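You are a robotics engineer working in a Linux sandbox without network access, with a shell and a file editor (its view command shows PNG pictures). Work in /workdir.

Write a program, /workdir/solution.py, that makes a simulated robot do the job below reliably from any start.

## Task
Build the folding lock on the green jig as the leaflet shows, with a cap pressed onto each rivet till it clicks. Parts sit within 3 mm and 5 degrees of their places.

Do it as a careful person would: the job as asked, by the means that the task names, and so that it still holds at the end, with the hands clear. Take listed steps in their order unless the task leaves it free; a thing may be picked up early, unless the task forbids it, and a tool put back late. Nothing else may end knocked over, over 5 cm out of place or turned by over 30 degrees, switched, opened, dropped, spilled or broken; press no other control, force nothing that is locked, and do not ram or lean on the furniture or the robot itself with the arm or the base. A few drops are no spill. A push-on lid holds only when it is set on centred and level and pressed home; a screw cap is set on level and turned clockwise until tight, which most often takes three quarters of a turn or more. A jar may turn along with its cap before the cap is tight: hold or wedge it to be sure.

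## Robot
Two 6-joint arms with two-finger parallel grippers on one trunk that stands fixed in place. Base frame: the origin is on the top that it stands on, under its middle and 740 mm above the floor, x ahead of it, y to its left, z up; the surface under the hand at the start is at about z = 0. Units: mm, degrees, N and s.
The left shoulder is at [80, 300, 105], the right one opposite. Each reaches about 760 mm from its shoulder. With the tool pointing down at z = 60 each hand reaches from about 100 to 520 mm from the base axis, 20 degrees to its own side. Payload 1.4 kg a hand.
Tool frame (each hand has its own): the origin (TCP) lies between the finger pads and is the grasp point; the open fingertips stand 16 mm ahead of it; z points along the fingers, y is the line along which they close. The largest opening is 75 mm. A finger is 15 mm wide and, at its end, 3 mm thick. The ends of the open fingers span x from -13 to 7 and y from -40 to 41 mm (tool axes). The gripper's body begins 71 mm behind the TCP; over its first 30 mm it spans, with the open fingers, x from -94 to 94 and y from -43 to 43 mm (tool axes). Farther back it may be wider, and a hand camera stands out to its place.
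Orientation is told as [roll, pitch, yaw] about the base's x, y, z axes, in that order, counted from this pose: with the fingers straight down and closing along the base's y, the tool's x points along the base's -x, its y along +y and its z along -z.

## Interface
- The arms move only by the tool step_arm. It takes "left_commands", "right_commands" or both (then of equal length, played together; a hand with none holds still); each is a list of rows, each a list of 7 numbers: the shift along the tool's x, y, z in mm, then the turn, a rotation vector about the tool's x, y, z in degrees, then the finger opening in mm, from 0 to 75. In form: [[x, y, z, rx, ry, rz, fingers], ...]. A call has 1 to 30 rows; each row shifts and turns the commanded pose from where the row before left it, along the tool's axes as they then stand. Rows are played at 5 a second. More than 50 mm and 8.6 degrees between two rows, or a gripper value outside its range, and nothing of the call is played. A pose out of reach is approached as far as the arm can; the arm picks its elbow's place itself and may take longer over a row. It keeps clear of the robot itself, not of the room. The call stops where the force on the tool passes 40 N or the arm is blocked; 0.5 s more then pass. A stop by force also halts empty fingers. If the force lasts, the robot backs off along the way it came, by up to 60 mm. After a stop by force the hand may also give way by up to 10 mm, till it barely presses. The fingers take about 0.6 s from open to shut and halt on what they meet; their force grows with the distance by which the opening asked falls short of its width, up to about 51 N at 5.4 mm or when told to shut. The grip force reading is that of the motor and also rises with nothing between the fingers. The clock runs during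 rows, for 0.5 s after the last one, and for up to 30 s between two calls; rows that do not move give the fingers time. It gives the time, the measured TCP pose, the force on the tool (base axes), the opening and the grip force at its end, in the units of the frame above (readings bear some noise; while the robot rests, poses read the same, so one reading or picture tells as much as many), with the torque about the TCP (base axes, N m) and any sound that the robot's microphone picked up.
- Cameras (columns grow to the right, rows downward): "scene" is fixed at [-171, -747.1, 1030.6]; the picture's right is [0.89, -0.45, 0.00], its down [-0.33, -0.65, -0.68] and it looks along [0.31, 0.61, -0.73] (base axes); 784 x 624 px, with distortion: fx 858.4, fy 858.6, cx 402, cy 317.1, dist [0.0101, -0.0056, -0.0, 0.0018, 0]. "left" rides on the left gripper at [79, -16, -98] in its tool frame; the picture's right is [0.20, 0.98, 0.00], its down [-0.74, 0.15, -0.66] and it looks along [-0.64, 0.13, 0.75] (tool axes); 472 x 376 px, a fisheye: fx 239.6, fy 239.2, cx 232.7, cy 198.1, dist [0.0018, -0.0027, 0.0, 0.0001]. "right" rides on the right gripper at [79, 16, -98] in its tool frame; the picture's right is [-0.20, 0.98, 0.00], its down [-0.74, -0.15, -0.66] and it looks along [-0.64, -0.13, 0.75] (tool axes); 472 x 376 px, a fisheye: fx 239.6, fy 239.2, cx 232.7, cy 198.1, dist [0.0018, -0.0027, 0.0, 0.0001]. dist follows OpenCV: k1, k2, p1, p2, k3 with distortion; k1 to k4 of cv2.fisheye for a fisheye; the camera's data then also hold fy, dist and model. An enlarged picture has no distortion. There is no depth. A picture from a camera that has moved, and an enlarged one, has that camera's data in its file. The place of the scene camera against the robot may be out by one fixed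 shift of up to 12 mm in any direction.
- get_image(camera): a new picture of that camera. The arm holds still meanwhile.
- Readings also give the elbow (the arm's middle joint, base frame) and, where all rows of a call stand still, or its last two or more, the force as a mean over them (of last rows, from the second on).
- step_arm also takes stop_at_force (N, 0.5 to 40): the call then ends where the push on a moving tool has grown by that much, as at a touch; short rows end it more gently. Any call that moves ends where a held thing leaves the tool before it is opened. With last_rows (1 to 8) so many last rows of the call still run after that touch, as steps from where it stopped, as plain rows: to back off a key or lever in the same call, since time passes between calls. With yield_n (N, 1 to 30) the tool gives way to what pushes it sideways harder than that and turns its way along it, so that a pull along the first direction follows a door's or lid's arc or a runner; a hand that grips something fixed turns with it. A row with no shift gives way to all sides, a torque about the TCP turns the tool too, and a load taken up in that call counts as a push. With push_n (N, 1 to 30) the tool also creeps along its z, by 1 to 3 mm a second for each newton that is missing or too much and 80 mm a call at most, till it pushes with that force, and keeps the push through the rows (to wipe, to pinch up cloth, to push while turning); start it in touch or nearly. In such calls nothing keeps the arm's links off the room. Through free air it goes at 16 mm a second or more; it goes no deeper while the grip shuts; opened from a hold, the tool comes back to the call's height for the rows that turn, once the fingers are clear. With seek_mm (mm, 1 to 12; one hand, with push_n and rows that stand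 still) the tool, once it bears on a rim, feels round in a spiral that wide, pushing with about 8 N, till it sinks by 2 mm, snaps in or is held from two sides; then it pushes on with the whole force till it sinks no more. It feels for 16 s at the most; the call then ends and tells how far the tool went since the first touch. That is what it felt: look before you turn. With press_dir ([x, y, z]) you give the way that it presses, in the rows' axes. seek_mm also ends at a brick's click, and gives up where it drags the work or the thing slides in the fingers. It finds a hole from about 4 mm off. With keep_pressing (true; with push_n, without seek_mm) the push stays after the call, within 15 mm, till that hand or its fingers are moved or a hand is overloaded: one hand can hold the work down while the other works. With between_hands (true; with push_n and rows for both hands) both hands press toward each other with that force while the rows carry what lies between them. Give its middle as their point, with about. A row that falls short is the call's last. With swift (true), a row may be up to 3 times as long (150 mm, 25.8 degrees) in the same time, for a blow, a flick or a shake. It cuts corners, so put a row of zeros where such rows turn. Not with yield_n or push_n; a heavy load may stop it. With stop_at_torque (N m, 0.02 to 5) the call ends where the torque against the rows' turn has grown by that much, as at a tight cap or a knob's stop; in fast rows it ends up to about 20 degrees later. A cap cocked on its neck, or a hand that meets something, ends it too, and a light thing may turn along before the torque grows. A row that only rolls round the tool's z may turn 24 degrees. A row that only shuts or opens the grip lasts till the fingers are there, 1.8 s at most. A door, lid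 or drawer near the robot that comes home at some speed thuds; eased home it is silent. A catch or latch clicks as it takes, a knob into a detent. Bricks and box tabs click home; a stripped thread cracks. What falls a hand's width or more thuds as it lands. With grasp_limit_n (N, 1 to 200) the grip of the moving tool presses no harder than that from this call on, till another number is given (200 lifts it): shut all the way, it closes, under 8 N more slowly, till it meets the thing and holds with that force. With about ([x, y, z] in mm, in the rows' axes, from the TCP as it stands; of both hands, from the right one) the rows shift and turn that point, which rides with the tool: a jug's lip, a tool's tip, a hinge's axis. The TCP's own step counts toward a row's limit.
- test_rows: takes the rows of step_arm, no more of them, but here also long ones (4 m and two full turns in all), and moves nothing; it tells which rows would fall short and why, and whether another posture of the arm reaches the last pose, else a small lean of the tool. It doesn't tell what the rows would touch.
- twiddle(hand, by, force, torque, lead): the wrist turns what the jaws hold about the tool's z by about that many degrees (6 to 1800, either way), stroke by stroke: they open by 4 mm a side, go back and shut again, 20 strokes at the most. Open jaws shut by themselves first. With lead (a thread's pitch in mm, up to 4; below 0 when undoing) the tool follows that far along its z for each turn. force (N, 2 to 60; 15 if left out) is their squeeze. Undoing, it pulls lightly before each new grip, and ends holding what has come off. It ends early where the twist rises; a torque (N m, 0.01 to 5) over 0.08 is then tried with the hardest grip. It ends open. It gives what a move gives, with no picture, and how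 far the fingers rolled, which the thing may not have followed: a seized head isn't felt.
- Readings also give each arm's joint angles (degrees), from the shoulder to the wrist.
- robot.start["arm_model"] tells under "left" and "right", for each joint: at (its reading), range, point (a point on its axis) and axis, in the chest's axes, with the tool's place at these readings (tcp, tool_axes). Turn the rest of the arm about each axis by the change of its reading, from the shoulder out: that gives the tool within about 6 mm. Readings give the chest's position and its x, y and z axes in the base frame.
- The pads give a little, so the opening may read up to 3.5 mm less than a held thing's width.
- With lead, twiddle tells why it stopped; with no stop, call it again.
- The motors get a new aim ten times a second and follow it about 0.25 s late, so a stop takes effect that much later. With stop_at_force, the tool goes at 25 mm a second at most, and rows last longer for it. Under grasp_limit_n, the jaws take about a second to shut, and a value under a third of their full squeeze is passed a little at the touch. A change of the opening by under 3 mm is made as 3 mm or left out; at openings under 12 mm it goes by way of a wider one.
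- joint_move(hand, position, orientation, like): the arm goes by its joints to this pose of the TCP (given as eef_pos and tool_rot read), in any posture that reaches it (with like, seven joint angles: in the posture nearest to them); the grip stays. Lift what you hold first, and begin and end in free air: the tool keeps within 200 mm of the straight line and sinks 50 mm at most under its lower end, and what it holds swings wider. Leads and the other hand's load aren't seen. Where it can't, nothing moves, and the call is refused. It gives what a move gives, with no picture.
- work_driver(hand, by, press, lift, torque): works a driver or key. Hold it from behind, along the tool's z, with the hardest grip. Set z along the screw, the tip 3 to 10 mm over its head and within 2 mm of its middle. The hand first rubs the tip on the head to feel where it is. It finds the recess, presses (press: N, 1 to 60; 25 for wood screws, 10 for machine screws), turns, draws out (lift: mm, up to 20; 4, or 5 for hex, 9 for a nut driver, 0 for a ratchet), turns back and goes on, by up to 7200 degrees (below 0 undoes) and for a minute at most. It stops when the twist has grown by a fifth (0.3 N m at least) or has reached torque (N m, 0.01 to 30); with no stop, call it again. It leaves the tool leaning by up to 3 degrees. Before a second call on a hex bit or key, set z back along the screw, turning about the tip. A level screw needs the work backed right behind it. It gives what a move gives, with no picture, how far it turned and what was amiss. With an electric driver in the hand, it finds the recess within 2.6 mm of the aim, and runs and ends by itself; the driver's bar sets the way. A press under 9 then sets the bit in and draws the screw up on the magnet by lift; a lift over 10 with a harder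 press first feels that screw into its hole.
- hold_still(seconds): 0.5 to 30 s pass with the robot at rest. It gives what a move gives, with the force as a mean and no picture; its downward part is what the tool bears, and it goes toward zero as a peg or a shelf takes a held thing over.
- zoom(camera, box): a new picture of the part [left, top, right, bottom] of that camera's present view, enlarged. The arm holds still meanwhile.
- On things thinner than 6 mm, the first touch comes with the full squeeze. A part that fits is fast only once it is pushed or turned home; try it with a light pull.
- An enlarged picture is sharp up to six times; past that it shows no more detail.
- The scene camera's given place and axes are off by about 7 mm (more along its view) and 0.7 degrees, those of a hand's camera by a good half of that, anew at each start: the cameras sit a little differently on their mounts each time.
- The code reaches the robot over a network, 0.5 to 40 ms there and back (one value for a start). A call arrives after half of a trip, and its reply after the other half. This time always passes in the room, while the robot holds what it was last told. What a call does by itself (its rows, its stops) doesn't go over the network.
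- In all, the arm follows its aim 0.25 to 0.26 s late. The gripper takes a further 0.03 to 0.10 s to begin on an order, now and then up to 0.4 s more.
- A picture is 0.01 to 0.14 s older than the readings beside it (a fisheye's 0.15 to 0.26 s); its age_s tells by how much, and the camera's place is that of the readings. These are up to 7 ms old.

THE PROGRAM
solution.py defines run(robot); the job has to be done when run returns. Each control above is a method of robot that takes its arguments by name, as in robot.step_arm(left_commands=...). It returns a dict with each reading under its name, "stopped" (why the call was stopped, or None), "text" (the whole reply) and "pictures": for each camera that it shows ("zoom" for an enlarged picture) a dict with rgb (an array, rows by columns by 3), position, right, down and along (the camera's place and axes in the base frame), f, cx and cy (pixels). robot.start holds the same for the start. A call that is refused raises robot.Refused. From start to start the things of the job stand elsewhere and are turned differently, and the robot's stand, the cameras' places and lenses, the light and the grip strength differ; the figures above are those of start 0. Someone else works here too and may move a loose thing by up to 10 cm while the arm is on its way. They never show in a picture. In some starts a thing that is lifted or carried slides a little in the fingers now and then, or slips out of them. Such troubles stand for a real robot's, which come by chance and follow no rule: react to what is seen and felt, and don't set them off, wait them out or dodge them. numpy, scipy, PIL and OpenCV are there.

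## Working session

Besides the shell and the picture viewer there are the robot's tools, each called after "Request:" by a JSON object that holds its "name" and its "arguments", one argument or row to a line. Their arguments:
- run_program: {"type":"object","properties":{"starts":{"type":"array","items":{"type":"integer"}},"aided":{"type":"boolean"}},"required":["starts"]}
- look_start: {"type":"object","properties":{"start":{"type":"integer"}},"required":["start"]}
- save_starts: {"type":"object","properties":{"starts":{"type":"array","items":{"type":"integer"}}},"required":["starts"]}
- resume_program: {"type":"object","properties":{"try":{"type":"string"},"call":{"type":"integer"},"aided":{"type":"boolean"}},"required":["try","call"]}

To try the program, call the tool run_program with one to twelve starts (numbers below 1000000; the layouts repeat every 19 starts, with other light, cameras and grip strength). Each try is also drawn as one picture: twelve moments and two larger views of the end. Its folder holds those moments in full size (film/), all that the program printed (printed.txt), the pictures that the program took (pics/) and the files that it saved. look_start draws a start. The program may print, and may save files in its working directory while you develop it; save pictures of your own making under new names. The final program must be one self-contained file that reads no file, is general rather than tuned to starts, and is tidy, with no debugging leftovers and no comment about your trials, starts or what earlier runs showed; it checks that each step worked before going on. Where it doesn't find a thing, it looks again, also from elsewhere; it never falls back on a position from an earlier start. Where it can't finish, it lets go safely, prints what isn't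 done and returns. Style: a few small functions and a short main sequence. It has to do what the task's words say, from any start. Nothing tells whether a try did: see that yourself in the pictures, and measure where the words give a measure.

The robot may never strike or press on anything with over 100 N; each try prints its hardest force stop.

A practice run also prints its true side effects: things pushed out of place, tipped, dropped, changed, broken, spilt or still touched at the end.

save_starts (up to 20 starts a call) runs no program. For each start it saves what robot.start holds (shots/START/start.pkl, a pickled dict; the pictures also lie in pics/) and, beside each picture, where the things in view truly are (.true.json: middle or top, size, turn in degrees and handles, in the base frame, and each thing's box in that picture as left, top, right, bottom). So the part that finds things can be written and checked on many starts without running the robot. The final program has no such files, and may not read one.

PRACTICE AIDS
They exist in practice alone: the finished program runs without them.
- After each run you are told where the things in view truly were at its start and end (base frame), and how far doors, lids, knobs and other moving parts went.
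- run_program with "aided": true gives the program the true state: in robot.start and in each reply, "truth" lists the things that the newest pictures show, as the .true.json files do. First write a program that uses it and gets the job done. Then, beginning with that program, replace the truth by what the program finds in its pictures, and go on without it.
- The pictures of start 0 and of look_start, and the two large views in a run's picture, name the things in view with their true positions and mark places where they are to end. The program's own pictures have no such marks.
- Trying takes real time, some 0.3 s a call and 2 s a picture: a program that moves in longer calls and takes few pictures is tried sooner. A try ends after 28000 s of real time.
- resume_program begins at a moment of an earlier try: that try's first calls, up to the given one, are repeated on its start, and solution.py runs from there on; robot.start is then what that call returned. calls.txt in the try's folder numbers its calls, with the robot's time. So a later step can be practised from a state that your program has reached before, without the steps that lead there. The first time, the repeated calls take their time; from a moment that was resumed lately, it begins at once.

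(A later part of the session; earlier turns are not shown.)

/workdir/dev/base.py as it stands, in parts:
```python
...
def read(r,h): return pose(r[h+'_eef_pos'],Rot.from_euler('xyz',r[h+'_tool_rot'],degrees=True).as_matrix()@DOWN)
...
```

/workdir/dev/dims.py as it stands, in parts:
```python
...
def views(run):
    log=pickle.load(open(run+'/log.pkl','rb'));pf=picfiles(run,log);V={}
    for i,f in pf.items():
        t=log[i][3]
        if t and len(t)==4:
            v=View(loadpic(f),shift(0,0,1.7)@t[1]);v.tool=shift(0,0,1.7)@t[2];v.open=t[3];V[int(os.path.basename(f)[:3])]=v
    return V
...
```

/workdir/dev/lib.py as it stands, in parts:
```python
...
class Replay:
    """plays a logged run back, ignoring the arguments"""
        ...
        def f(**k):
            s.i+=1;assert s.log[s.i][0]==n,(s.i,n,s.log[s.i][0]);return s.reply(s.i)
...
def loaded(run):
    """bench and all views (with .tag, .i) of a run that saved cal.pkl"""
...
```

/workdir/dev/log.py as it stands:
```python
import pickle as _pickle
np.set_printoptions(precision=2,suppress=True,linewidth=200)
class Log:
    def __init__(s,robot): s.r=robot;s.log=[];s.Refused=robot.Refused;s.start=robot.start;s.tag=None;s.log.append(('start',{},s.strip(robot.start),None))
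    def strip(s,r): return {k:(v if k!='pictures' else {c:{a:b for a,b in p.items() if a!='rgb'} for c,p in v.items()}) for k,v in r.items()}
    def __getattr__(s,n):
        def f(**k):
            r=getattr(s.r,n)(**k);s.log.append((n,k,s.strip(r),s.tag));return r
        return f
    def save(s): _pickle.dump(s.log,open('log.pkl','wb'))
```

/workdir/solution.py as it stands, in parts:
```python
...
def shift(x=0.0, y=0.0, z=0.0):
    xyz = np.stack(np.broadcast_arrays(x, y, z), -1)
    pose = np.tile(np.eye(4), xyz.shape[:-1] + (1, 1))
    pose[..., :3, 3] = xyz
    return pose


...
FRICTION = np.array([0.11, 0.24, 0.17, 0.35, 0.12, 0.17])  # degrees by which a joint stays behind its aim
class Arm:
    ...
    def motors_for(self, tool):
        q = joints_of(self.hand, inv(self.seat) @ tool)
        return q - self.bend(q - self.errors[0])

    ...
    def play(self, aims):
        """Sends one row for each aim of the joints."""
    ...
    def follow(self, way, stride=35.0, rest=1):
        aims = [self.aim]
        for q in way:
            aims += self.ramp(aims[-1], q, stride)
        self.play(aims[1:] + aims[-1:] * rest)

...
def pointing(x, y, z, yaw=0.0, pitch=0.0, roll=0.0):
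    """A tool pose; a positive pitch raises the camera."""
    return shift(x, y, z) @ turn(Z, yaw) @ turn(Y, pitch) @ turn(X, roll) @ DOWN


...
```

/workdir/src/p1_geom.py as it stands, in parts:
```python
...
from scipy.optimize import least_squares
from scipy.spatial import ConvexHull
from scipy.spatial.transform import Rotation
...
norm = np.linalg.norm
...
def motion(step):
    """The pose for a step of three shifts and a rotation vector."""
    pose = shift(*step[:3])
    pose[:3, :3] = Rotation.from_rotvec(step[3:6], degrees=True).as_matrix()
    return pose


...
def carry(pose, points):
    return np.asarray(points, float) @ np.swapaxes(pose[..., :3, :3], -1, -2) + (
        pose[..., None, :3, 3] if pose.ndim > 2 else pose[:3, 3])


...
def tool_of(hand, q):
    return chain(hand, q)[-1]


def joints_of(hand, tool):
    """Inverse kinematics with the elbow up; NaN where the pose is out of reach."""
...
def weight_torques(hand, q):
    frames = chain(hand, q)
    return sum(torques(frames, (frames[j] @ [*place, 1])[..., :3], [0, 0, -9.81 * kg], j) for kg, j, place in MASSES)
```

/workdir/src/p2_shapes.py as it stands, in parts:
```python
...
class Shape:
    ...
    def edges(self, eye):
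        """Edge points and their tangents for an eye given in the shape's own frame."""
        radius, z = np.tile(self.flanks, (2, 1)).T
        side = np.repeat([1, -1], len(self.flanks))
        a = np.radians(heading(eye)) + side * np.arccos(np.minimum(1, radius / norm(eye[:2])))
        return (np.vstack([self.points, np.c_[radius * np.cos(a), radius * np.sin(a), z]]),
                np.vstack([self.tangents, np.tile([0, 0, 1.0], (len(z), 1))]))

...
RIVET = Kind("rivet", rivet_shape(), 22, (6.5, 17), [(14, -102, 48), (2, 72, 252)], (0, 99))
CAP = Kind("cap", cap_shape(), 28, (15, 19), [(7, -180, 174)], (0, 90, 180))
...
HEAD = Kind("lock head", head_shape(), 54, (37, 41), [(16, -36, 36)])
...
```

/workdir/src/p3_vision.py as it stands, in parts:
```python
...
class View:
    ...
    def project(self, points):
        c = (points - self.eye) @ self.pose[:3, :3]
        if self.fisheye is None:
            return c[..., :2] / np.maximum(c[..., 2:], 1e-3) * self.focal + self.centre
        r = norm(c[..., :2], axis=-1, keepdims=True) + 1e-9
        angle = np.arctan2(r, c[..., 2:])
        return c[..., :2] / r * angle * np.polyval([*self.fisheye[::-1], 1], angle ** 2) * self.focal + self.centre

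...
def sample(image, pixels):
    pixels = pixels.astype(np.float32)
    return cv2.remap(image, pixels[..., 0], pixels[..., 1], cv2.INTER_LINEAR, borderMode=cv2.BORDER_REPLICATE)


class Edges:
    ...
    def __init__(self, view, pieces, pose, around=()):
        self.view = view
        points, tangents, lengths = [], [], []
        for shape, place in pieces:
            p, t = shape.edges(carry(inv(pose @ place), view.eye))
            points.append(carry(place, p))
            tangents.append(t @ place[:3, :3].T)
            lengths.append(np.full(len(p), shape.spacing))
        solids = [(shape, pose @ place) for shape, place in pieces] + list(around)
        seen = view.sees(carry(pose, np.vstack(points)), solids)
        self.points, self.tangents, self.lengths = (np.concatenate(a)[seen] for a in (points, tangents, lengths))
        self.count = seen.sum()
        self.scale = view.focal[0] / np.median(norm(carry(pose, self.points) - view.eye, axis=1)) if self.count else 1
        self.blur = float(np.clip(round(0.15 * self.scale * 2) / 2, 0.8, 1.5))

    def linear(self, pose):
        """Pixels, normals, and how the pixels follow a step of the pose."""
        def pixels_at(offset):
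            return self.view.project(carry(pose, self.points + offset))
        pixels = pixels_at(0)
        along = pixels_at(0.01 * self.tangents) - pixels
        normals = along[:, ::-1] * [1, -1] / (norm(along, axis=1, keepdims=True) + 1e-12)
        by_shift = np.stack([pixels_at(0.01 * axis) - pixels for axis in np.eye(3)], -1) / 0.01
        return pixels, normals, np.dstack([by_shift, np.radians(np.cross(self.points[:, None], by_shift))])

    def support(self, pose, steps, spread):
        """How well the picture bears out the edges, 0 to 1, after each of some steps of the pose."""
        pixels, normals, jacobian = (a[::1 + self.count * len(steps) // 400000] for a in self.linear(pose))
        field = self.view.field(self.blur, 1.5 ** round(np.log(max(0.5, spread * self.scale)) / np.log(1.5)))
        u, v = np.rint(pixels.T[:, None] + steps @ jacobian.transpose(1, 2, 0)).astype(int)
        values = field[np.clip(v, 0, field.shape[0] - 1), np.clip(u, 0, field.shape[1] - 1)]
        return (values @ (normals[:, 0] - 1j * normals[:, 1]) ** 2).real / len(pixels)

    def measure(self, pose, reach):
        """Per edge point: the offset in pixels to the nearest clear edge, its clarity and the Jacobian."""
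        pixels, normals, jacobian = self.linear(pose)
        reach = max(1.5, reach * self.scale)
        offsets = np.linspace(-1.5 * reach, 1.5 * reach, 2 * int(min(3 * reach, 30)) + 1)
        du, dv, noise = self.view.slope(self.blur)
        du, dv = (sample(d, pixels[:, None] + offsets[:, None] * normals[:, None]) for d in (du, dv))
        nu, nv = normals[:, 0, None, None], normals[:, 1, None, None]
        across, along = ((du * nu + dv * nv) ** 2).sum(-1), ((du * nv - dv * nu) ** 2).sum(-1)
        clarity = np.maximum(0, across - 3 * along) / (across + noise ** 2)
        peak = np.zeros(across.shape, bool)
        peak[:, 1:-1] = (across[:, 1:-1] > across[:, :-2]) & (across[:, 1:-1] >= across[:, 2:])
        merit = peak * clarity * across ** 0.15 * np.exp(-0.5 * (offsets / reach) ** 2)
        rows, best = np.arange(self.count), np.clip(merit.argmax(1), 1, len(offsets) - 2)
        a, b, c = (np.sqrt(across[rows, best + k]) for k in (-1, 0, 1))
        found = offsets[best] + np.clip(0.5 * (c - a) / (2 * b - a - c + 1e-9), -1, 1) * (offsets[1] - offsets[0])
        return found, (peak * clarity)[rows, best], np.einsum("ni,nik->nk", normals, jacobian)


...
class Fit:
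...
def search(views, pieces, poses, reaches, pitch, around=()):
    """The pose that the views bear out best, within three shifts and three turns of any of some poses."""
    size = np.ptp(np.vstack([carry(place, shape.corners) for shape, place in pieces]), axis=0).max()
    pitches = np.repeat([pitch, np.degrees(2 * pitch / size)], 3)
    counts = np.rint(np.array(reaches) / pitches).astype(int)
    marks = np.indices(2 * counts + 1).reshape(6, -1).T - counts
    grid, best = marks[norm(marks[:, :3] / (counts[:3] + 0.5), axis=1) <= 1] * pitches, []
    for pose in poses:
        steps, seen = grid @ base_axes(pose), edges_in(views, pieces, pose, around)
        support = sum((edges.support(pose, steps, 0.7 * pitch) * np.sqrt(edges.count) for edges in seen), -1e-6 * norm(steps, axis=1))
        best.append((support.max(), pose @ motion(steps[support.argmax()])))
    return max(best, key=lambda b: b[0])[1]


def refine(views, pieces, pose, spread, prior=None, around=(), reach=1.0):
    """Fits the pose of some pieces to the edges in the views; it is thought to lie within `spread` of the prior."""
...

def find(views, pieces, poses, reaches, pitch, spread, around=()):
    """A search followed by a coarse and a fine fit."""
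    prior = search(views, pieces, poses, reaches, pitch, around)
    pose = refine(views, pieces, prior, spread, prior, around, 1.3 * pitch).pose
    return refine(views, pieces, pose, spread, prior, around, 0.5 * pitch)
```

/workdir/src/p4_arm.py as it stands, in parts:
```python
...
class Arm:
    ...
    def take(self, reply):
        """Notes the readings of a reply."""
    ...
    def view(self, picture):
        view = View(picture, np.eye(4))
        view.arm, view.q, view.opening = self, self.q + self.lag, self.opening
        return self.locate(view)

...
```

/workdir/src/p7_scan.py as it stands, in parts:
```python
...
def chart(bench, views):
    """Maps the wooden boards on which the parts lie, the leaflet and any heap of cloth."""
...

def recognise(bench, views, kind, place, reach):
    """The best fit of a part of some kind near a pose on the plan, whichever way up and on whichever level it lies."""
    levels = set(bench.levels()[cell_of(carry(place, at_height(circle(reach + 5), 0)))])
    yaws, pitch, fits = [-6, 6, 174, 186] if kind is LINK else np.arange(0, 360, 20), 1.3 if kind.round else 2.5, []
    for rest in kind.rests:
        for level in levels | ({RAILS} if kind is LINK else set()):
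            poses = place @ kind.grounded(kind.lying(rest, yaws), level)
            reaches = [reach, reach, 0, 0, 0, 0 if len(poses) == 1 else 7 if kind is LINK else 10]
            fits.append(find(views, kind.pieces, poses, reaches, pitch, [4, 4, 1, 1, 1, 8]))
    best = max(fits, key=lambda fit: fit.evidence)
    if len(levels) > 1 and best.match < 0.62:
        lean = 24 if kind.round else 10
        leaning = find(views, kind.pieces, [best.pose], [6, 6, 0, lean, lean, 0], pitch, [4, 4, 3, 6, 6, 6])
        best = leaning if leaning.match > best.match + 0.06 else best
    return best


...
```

View /workdir/tmp/m.png

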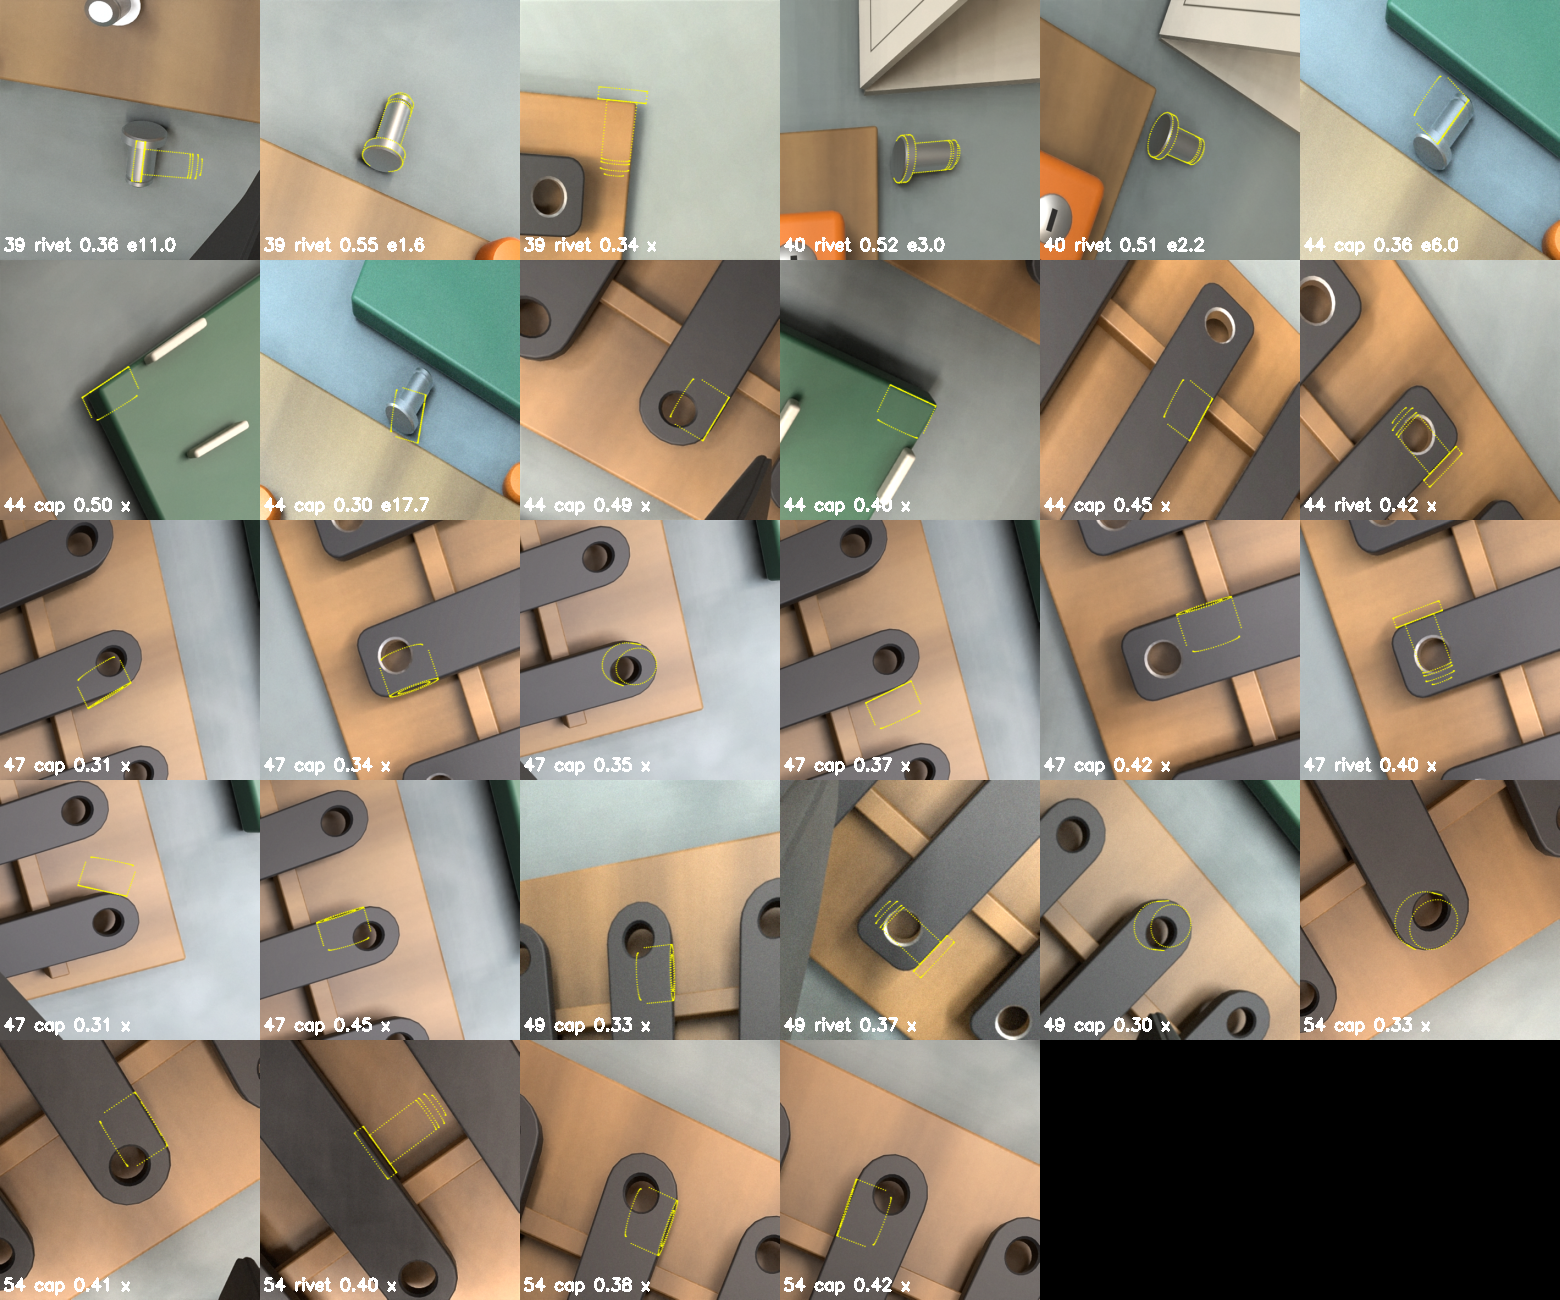

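```bash
cd /workdir; python3 - <<'E'
s=open('src/p1_geom.py').read()
s=s.replace("import ConvexHull","import ConvexHull, cKDTree")
open('src/p1_geom.py','w').write(s)
s=open('src/p3_vision.py').read()
a=s.index("        self.points, self.tangents, self.lengths = (");b=s.index("    def linear(")
s=s[:a]+'''        self.points, self.tangents, lengths = (np.concatenate(a)[seen] for a in (points, tangents, lengths))
        self.count, placed = seen.sum(), carry(pose, self.points)
        scales, pixels = view.focal[0] / norm(placed - view.eye, axis=1), view.project(placed)
        self.scale = np.median(scales) if self.count else 1
        self.blur = float(np.clip(round(0.15 * self.scale * 2) / 2, 0.8, 1.5))
        crowd = cKDTree(pixels).query_ball_point(pixels, 1.3 * np.minimum(lengths, 1) * scales, return_length=True)
        self.lengths = lengths * np.minimum(1, 3 / crowd)  # edges that coincide in the picture count once

'''+s[b:]
a=s.index("    def support(");b=s.index("    def measure(")
s=s[:a]+'''    def support(self, pose, steps, spread):
        """How well the picture bears out the edges after each of some steps of the pose."""
        every = 1 + self.count * len(steps) // 400000
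        pixels, normals, jacobian, lengths = (a[::every] for a in (*self.linear(pose), self.lengths))
        field = self.view.field(self.blur, 1.5 ** round(np.log(max(0.5, spread * self.scale)) / np.log(1.5)))
        u, v = np.rint(pixels.T[:, None] + steps @ jacobian.transpose(1, 2, 0)).astype(int)
        values = field[np.clip(v, 0, field.shape[0] - 1), np.clip(u, 0, field.shape[1] - 1)]
        return (values @ (lengths * (normals[:, 0] - 1j * normals[:, 1]) ** 2)).real / np.sqrt(lengths.sum() / every)

'''+s[b:]
s=s.replace('''"""The pose that the views bear out best, within three shifts and three turns of any of some poses."""''','''"""Within three shifts and three turns of each of some poses, that which the views bear out most; the best first."""''')
s=s.replace("edges.support(pose, steps, 0.7 * pitch) * np.sqrt(edges.count) for","edges.support(pose, steps, 0.7 * pitch) for")
s=s.replace("    return max(best, key=lambda b: b[0])[1]\n","    return [pose for _, pose in sorted(best, key=lambda b: -b[0])]\n")
a=s.index("def find(");b=s.index("\n\n\n",a)
s=s[:a]+'''def find(views, pieces, poses, reaches, pitch, spread, around=(), tries=1):
    """A search followed by a coarse and a fine fit."""
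    fits = []
    for prior in search(views, pieces, poses, reaches, pitch, around)[:tries]:
        pose = refine(views, pieces, prior, spread, prior, around, 1.3 * pitch).pose
        fits.append(refine(views, pieces, pose, spread, prior, around, 0.5 * pitch))
    return max(fits, key=lambda fit: fit.evidence)'''+s[b:]
open('src/p3_vision.py','w').write(s)
s=open('src/p7_scan.py').read()
s=s.replace("[4, 4, 1, 1, 1, 8]))","[4, 4, 1, 1, 1, 8], tries=6))")
s=s.replace("def recognise(",'''def looks_like(view, kind, pose):
    """Whether a part's colour is there: caps and the head are orange, the rest is grey."""
    inside = carry(pose, kind.middle + 0.6 * (kind.shape.solids[-1 if kind.round else 0] - kind.middle))
    red, green, _ = sample(view.rgb, view.project(inside)[None])[0].T + 4.0
    redness = np.median(np.log(red / green))
    return redness > 0.33 if kind in (CAP, HEAD) else -0.2 < redness < 0.4


def recognise(''')
s=s.replace("    best = max(fits, key=lambda fit: fit.evidence)\n","    best = max([Fit(place)] + [fit for fit in fits if looks_like(views[0], kind, fit.pose)], key=lambda fit: fit.evidence)\n")
s=s.replace("if len(levels) > 1 and best.match < 0.62:","if len(levels) > 1 and 0 < best.match < 0.62:")
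open('src/p7_scan.py','w').write(s)
E
export OMP_NUM_THREADS=1 OPENBLAS_NUM_THREADS=1; python3 dev/s15.py tmp/m1.png 39 40 44 > tmp/o1 & python3 dev/s15.py tmp/m2.png 47 49 54 > tmp/o2; wait; cat tmp/o1 tmp/o2 | grep -v " li "; python3 -c "
import cv2,numpy as np;cv2.imwrite('tmp/m.png',np.vstack([cv2.imread('tmp/m1.png'),cv2.imread('tmp/m2.png')]))"; grep -o "li[^;]*;\|lo[^;]*;" tmp/o1 tmp/o2 | wc -l
```

```text
    34 [9, 10, 11, 6, 8, 7, 4, 0, 5]
   T c1:0.82/57 c0:0.95/55 r0:0.74/69(1) r0:0.75/95(2) r0:0.77/79(1) r0:0.77/97(2) r99:0.32/14(2) c0:0.88/54 c1:0.88/57 r0:0.79/67(0) r19:0.58/73 c91:0.57/36 r0:0.77/106(2) r0:0.74/84(1) r0:0.80/77(1) r1:0.81/81(2) r1:0.82/81(1) r99:0.56/50(2) 
   F r99:0.21/1 r99:0.23/5 r0:0.00/-0 r0:0.00/-0 r1:0.24/4 r0:0.00/-0 r0:0.00/-0 r97:0.24/5 13s
    39 [6, 8, 12, 16, 14, 7, 1, 3, 4, 2]
   T c0:0.94/62 c1:0.95/59 c0:0.95/51 c1:0.83/55 r0:0.77/84(2) r0:0.78/76(2) r1:0.80/88(2) c1:0.78/49 r99:0.52/44(3) c66:0.52/32 r1:0.71/107(3) r0:0.78/67(2) r1:0.76/103(2) r99:0.52/49(2) 
   F r99:0.25/7 r99:0.21/2 r0:0.00/-0 r0:0.00/-0 r99:0.21/2 r0:0.00/-0 r98:0.32/15 r0:0.00/-0 r99:0.21/1 r100:0.23/3 r0:0.00/-0 r0:0.00/-0 12s
    43 [17, 8, 7, 6, 18, 12, 4, 5]
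   T c1:0.73/47 c1:0.82/50 c0:0.92/51 r1:0.35/17 c1:0.73/47 r1:0.68/59(1) r95:0.34/19(1) r0:0.74/63(1) r0:0.64/59(1) r0:0.72/62(1) r0:0.68/64(1) r98:0.31/15(2) r0:0.76/66(1) 
   F r0:0.25/6 r0:0.00/-0 r0:0.00/-0 r0:0.00/-0 r0:0.00/-0 r99:0.26/10 r0:0.00/-0 r99:0.21/2 r1:0.21/1 r0:0.00/-0 r0:0.00/-0 r99:0.24/5 r99:0.22/2 r0:0.00/-0 15s
    33 [9, 8, 12, 20, 3, 6, 1, 0, 7, 4]
   T c1:0.81/56 c0:0.92/53 r0:0.72/67(1) r0:0.31/17 c1:0.84/55 r0:0.69/69(1) r0:0.74/81(2) r0:0.66/60(2) 
   F r0:0.00/-0 r99:0.24/6 r99:0.25/6 r99:0.31/12 r99:0.28/9 r99:0.20/0 r100:0.20/0 r0:0.00/-0 r0:0.24/5 r0:0.00/-0 r1:0.34/17 r0:0.00/-0 r99:0.21/1 r99:0.26/7 r0:0.25/6 r0:0.00/-0 r0:0.00/-0 r1:0.22/3 r99:0.24/5 r0:0.00/-0 11s
    30 [6, 11, 7, 9, 8, 5, 2, 3, 10]
   T c0:0.91/54 c0:0.91/62 c1:0.81/53 c0:0.92/60 r0:0.77/86(1) r0:0.79/69(1) c179:0.74/59 c1:0.82/61 r1:0.78/83(1) r0:0.79/98(2) 
   F r0:0.00/-0 r0:0.00/-0 r0:0.00/-0 r0:0.00/-0 r1:0.21/1 r0:0.00/-0 r0:0.00/-0 r0:0.22/3 r101:0.21/1 r0:0.00/-0 r0:0.00/-0 r99:0.27/8 r99:0.21/1 r99:0.27/8 r0:0.00/-0 r0:0.23/4 11s
    34 [16, 10, 7, 6, 8, 9, 0, 2]
   T c1:0.79/53 c0:0.94/57 c1:0.93/59 c1:0.93/64 r0:0.79/69(1) r0:0.76/76(1) c180:0.69/47 c1:0.87/58 r0:0.76/64(1) r0:0.69/82(1) r1:0.79/84(1) r0:0.75/102(1) 
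   F r0:0.00/-0 r99:0.22/3 r100:0.31/13 r1:0.22/4 r0:0.20/0 r1:0.23/5 r99:0.23/3 r0:0.22/4 r99:0.23/4 r99:0.23/3 r99:0.27/8 r0:0.00/-0 r99:0.22/2 r99:0.30/12 11s
42
```

View /workdir/tmp/m.png

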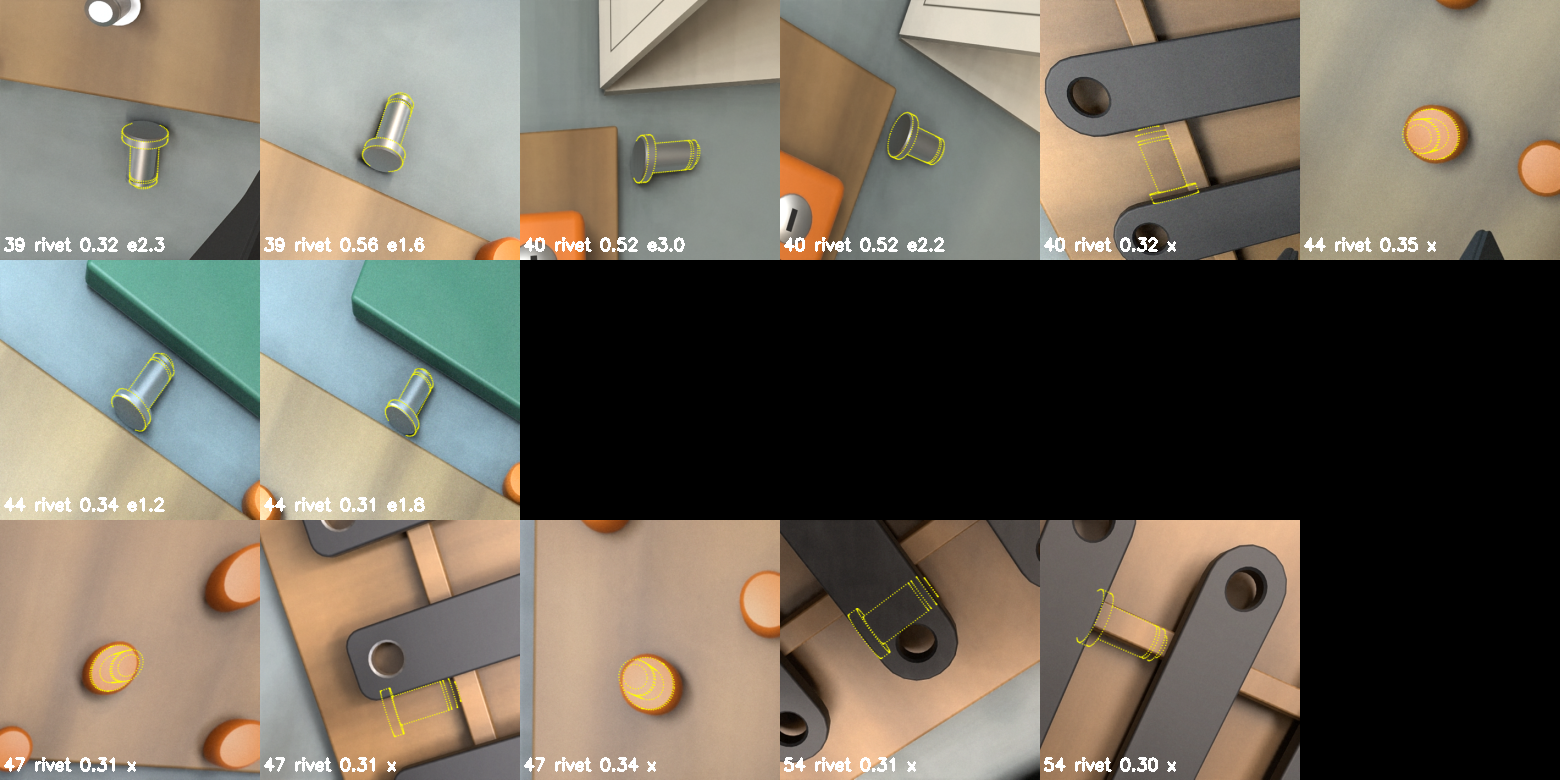

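```bash
cd /workdir; cat > dev/s16.py <<'E'
exec(open('dev/lib.py').read())
looks_like=lambda *a:True
for st in map(int,sys.argv[1:]):
    b,views=loaded(f'runs/015_start{st}');chart(b,views[:34]);out={'cap':[],'rivet':[]}
    for v in views:
        if isinstance(v.tag,tuple) and v.tag[1][1,3]<100:
            p=v.tag[1];fs=[recognise(b,[v],k,p,15) for k in(RIVET,CAP)];i=int(fs[1].match>fs[0].match);k=(RIVET,CAP)[i];f=fs[i]
            if f.match<.3: continue
            inside=carry(f.pose,k.middle+0.8*(k.shape.solids[-1]-k.middle));r,g,bl=sample(v.rgb,v.project(inside)[None])[0].T+4.
            out[k.name].append('%.0f:%.2f|%.2f[%d,%d]'%(np.degrees(np.arccos(f.pose[2,2])),f.match,fs[1-i].match,*(100*np.percentile(np.log(r/bl),[50,85]))))
    for k in out: print(st,k,*out[k])
E
export OMP_NUM_THREADS=1 OPENBLAS_NUM_THREADS=1; python3 dev/s16.py 39 40 44 > tmp/o1 & python3 dev/s16.py 47 49 54 > tmp/o2; wait; cat tmp/o1 tmp/o2
```

```text
39 cap 1:0.82|0.00[125,174] 0:0.95|0.41[104,117] 0:0.88|0.31[98,141] 1:0.88|0.21[149,171] 178:0.61|0.58[75,158] 91:0.57|0.24[117,161]
39 rivet 0:0.74|0.48[12,26] 0:0.75|0.39[7,16] 0:0.77|0.34[3,14] 0:0.77|0.31[5,15] 99:0.32|0.29[4,10] 0:0.79|0.29[10,17] 0:0.77|0.43[8,32] 0:0.74|0.36[6,26] 0:0.80|0.30[11,33] 1:0.81|0.29[6,16] 1:0.82|0.44[11,26] 99:0.56|0.25[1,9]
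40 cap 0:0.94|0.00[106,165] 1:0.95|0.31[136,152] 0:0.95|0.47[93,108] 1:0.83|0.00[115,177] 1:0.78|0.00[152,172] 1:0.83|0.21[91,168]
40 rivet 0:0.77|0.47[8,16] 0:0.78|0.32[13,25] 1:0.80|0.38[5,28] 99:0.52|0.34[8,9] 1:0.71|0.44[12,31] 0:0.78|0.33[7,22] 1:0.76|0.40[7,18] 99:0.52|0.31[7,8]
44 cap 1:0.73|0.00[120,142] 1:0.82|0.00[130,152] 0:0.92|0.46[78,89] 0:0.89|0.35[67,95] 1:0.73|0.00[93,151] 0:0.87|0.25[62,140] 1:0.86|0.21[66,147]
44 rivet 1:0.68|0.24[-15,-6] 95:0.34|0.30[-19,-14] 0:0.74|0.50[-15,-1] 0:0.64|0.35[-14,0] 0:0.72|0.26[-15,-8] 0:0.68|0.35[-11,8] 98:0.31|0.30[-19,-15] 0:0.76|0.51[-14,-1]
47 cap 1:0.81|0.00[124,167] 0:0.92|0.42[81,97] 1:0.91|0.31[54,106] 1:0.84|0.22[72,164] 1:0.75|0.24[74,163] 1:0.84|0.00[157,174] 1:0.93|0.34[51,93] 1:0.78|0.00[64,158]
47 rivet 0:0.72|0.27[0,4] 0:0.69|0.30[0,14] 0:0.74|0.35[1,17] 0:0.66|0.26[4,17]
49 cap 0:0.91|0.31[97,105] 0:0.91|0.21[108,168] 1:0.81|0.00[111,175] 0:0.92|0.21[120,162] 179:0.74|0.00[127,147] 1:0.82|0.27[90,154]
49 rivet 0:0.77|0.35[5,16] 0:0.79|0.34[6,18] 1:0.78|0.29[5,21] 0:0.79|0.42[8,29]
54 cap 1:0.79|0.00[99,166] 0:0.94|0.37[81,113] 1:0.93|0.00[131,170] 1:0.93|0.21[149,173] 180:0.69|0.23[102,172] 1:0.87|0.00[126,176]
54 rivet 0:0.79|0.32[1,6] 0:0.76|0.46[4,22] 0:0.76|0.26[0,14] 0:0.69|0.25[1,17] 1:0.79|0.43[6,33] 0:0.75|0.41[4,20]
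```

```bash
cd /workdir; cat > dev/s17.py <<'E'
exec(open('dev/lib.py').read())
for st in(39,40,44,47):
    r=Replay(f'runs/015_start{st}')
    for h in('right','left'):
        a=Arm(r,h);T=tool_of(h,a.q);R=[]
        for n,k,rep,tag in r.log[1:]:
            if n=='step_arm' and h+'_commands' in k:
                Q=[joints_of(h,T)]
                for row in k[h+'_commands']: T=T@motion(np.array(row[:6]));Q.append(joints_of(h,T))
                a.take(rep);Q=np.array(Q)
                if norm(Q[-1]-Q[-2])<1e-6: R.append((Q[-1]-a.q,Q[-3]-Q[-4],weight_torques(h,a.q)))
        e,d,w=map(np.array,zip(*R));o=[]
        for j in range(6):
            p,m=e[d[:,j]>.3,j],e[d[:,j]<-.3,j];o.append('%+.2f±%.2f %+.2f±%.2f'%(p.mean(),p.std(),m.mean(),m.std()))
        print(st,h[0],' | '.join(o))
E
python3 dev/s17.py
```

```text
Traceback (most recent call last):
  File "/workdir/dev/s17.py", line 11, in <module>
    if norm(Q[-1]-Q[-2])<1e-6: R.append((Q[-1]-a.q,Q[-3]-Q[-4],weight_torques(h,a.q)))
                                                   ~^^^^
IndexError: index -3 is out of bounds for axis 0 with size 2
```

```bash
cd /workdir; sed -i 's/if norm(Q\[-1\]-Q\[-2\])<1e-6:/if len(Q)>4 and norm(Q[-1]-Q[-2])<1e-6:/' dev/s17.py; python3 dev/s17.py
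```

```text
39 r +0.30±0.00 +0.02±0.03 | +0.21±0.00 -0.17±0.18 | +0.14±0.19 +0.00±0.12 | -0.07±0.10 +nan±nan | +0.20±0.06 -0.29±0.16 | -0.08±0.00 -0.20±0.19
39 l -0.11±0.00 -0.21±0.04 | +0.38±0.00 -0.10±0.13 | +0.10±0.19 -0.08±0.00 | +0.11±0.17 +nan±nan | +0.50±0.00 -0.18±0.09 | +nan±nan +0.10±0.23
40 r +0.03±0.00 -0.13±0.22 | +0.18±0.28 -0.14±0.25 | +0.19±0.22 +0.44±0.71 | -0.07±0.18 -0.68±0.39 | +0.28±0.09 -0.21±0.25 | +0.14±0.04 -0.27±0.09
40 l -0.07±0.19 +nan±nan | +nan±nan -0.25±0.09 | +0.16±0.30 -0.28±0.00 | +0.11±0.27 -0.30±0.34 | +0.12±0.09 -0.14±0.24 | +0.50±0.03 -0.42±0.00
44 r +nan±nan -0.03±0.20 | +nan±nan -0.09±0.26 | +0.02±0.58 +nan±nan | -0.11±0.48 +nan±nan | +0.05±0.00 -0.12±0.05 | +0.37±0.02 -0.44±0.19
44 l +0.29±0.00 -0.27±0.00 | +0.12±0.00 -0.05±0.14 | -0.10±0.00 -0.37±0.01 | +0.17±0.13 +nan±nan | +0.07±0.15 +nan±nan | +nan±nan -0.06±0.15
47 r +0.16±0.15 -0.31±0.17 | +0.18±0.09 -0.27±0.21 | +0.32±0.19 -0.04±0.07 | -0.08±0.11 -0.13±0.17 | +0.20±0.15 -0.24±0.05 | +0.35±0.00 -0.15±0.14
47 l -0.03±0.21 +0.18±0.11 | +0.07±0.04 +0.04±0.04 | +0.12±0.08 +0.09±0.11 | +0.16±0.17 -0.42±0.21 | +0.21±0.09 -0.31±0.11 | +0.35±0.00 -0.29±0.33/workdir/dev/s17.py:14: RuntimeWarning: Mean of empty slice.
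  p,m=e[d[:,j]>.3,j],e[d[:,j]<-.3,j];o.append('%+.2f±%.2f %+.2f±%.2f'%(p.mean(),p.std(),m.mean(),m.std()))
numpy/_core/_methods.py:144: RuntimeWarning: invalid value encountered in scalar divide
  ret = ret.dtype.type(ret / rcount)
numpy/_core/_methods.py:222: RuntimeWarning: Degrees of freedom <= 0 for slice
  ret = _var(a, axis=axis, dtype=dtype, out=out, ddof=ddof,
numpy/_core/_methods.py:180: RuntimeWarning: invalid value encountered in divide
  arrmean = um.true_divide(arrmean, div, out=arrmean,
numpy/_core/_methods.py:214: RuntimeWarning: invalid value encountered in scalar divide
  ret = ret.dtype.type(ret / rcount)
```

```bash
cd /workdir; cat > dev/e10.py <<'E'
def run(robot):
    robot=Log(robot);rng=np.random.default_rng(1)
    arm=Arm(robot,'right');res={}
    try:
        for P in (pointing(330,-60,110,20,5),pointing(250,-250,110,-30,-10)):
            arm.follow([arm.motors_for(P)],rest=3)
            for n in range(10):
                for mode in ('A','B','B7'):
                    for name,d in (('side',np.r_[rng.normal(0,1.2,2),0]),('down',[0,0,-8]),('up',[0,0,8])):
                        T=shift(*d)@arm.tool;qt=arm.motors_for(T);errs=[];robot.tag=(mode,name,qt)
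                        for it in range(3 if name=='side' else 1):
                            e=qt-arm.q-arm.lag
                            if mode=='A': aim=arm.aim+e*(1 if it==0 else .7);first=arm.aim
                            else:
                                k=1 if mode=='B' else .7
                                ff=k*FRICTION*np.clip(e/.03,-1,1);first=arm.q+ff;aim=arm.q+e+ff
                            arm.play(list(np.linspace(first,aim,3 if name=='side' else 6))+[aim])
                            errs.append(carry(arm.tool,[0,0,22])-carry(T,[0,0,22]))
                        res.setdefault((name,mode),[]).append(errs)
        for k in sorted(res):
            a=np.array(res[k]);print(k,np.sqrt((a**2).mean(0)).round(2).tolist())
    finally: robot.save()
E
cat src/p*.py dev/log.py dev/e10.py > solution.py
```

```text
(no output)
```

Request:
{"name": "run_program", "arguments": {
  "starts": [39,41],
  "aided": true
}}

```text
start 39: the program ran to its end; ended at 474 s after 302 calls; force stops 0; side effects: none; picture: runs/016_start39/film.png
truly, at the start (base frame, mm): green link jig middle [355.0, 65.0, 19.0], turned -90.0 degrees; steel rivet middle [289.0, -315.0, 22.0], turned -42.0 degrees; steel rivet middle [266.0, -254.0, 22.0], turned -114.0 degrees; steel rivet middle [301.0, -375.0, 7.0], turned -145.0 degrees; steel rivet middle [474.0, -226.0, 22.0], turned 119.0 degrees; steel rivet middle [302.0, -205.0, 22.0], turned 25.0 degrees; steel rivet middle [394.0, -345.0, 22.0], turned -57.0 degrees; black link middle [255.0, 385.0, 21.0], turned -90.0 degrees; black link middle [303.0, 385.0, 21.0], turned -90.0 degrees; black link middle [351.0, 385.0, 21.0], turned -90.0 degrees; black link middle [399.0, 385.0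, 21.0], turned -90.0 degrees; black link middle [447.0, 385.0, 21.0], turned -90.0 degrees; black link middle [495.0, 385.0, 21.0], turned -90.0 degrees; orange lock head middle [493.0, -340.0, 24.0], turned -22.0 degrees; orange rivet cap middle [242.0, -343.0, 15.0], turned -80.0 degrees; orange rivet cap middle [194.0, -383.0, 9.0], turned 150.0 degrees
truly, at the end (base frame, mm): green link jig middle [355.0, 65.0, 19.0], turned -90.0 degrees; steel rivet middle [318.0, -306.0, 16.0], turned -109.0 degrees; steel rivet middle [267.0, -254.0, 22.0], turned -114.0 degrees; steel rivet middle [301.0, -375.0, 7.0], turned -145.0 degrees; steel rivet middle [474.0, -225.0, 22.0], turned 119.0 degrees; steel rivet middle [303.0, -205.0, 22.0], turned 25.0 degrees; steel rivet middle [395.0, -345.0, 22.0], turned -57.0 degrees; black link middle [255.0, 385.0, 21.0], turned -90.0 degrees; black link middle [303.0, 385.0, 21.0], turned -90.0 degrees; black link middle [351.0, 385.0, 21.0], turned -90.0 degrees; black link middle [399.0, 385.0, 21.0], turned -90.0 degrees; black link middle [447.0, 385.0, 21.0], turned -90.0 degrees; black link middle [495.0, 385.0, 21.0], turned -90.0 degrees; orange lock head middle [494.0, -340.0, 24.0], turned -22.0 degrees; orange rivet cap middle [243.0, -342.0, 15.0], turned -80.0 degrees; orange rivet cap middle [194.0, -383.0, 9.0], turned 150.0 degrees
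('down', 'A') [[1.72, 1.18, 3.94]]
('down', 'B') [[3.4, 1.66, 5.67]]
('down', 'B7') [[2.85, 1.27, 6.25]]
('side', 'A') [[0.71, 0.79, 1.05], [0.8, 0.91, 0.83], [0.53, 0.64, 0.93]]
('side', 'B') [[1.11, 0.91, 2.1], [0.95, 0.7, 2.67], [1.33, 0.8, 2.83]]
('side', 'B7') [[1.27, 0.66, 2.0], [1.22, 0.71, 2.67], [1.38, 0.78, 2.6]]
('up', 'A') [[1.79, 1.17, 4.58]]
('up', 'B') [[0.72, 1.0, 3.08]]
('up', 'B7') [[0.64, 0.95, 3.43]]

start 41: the program crashed; ended at 423 s after 271 calls; force stops 0; side effects: rivet board is still touched; picture: runs/016_start41/film.png
truly, at the start (base frame, mm): green link jig middle [305.0, 15.0, 19.0], turned -90.0 degrees; steel rivet middle [244.0, -221.0, 22.0], turned -70.0 degrees; steel rivet middle [459.0, -408.0, 13.0], turned 23.0 degrees; steel rivet middle [209.0, -320.0, 22.0], turned -18.0 degrees; steel rivet middle [302.0, -425.0, 7.0], turned 39.0 degrees; steel rivet middle [262.0, -410.0, 13.0], turned 25.0 degrees; black link middle [205.0, 335.0, 21.0], turned -90.0 degrees; black link middle [253.0, 335.0, 21.0], turned -90.0 degrees; black link middle [301.0, 335.0, 21.0], turned -90.0 degrees; black link middle [349.0, 335.0, 21.0], turned -90.0 degrees; black link middle [397.0, 335.0, 21.0], turned -90.0 degrees; black link middle [445.0, 335.0, 21.0], turned -90.0 degrees; orange lock head middle [465.0, -259.0, 24.0], turned -31.0 degrees; orange rivet cap middle [294.0, -264.0, 15.0], turned 170.0 degrees; orange rivet cap middle [253.0, -349.0, 15.0], turned 101.0 degrees; orange rivet cap middle [208.0, -363.0, 15.0], turned 142.0 degrees
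truly, at the end (base frame, mm): green link jig middle [305.0, 15.0, 19.0], turned -90.0 degrees; steel rivet middle [244.0, -221.0, 22.0], turned -70.0 degrees; steel rivet middle [189.0, -187.0, 7.0], turned -5.0 degrees; steel rivet middle [459.0, -408.0, 13.0], turned 23.0 degrees; steel rivet middle [209.0, -320.0, 22.0], turned -18.0 degrees; steel rivet middle [302.0, -425.0, 7.0], turned 39.0 degrees; steel rivet middle [262.0, -410.0, 13.0], turned 25.0 degrees; black link middle [205.0, 335.0, 21.0], turned -90.0 degrees; black link middle [253.0, 335.0, 21.0], turned -90.0 degrees; black link middle [301.0, 335.0, 21.0], turned -90.0 degrees; black link middle [349.0, 335.0, 21.0], turned -90.0 degrees; black link middle [397.0, 335.0, 21.0], turned -90.0 degrees; black link middle [445.0, 335.0, 21.0], turned -90.0 degrees; orange lock head middle [465.0, -259.0, 24.0], turned -31.0 degrees; orange rivet cap middle [294.0, -264.0, 15.0], turned 169.0 degrees; orange rivet cap middle [253.0, -349.0, 15.0], turned 101.0 degrees
Traceback (most recent call last):
  File "solution.py", line 1059, in run
    arm.play(list(np.linspace(first,aim,3 if name=='side' else 6))+[aim])
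    ~~~~~~~~^^^^^^^^^^^^^^^^^^^^^^^^^^^^^^^^^^^^^^^^^^^^^^^^^^^^^^^^^^^^^
  File "solution.py", line 555, in play
    raise Trouble(self.reply["stopped"] or "the arm fell short")
<run_path>.Trouble: the arm fell short
```

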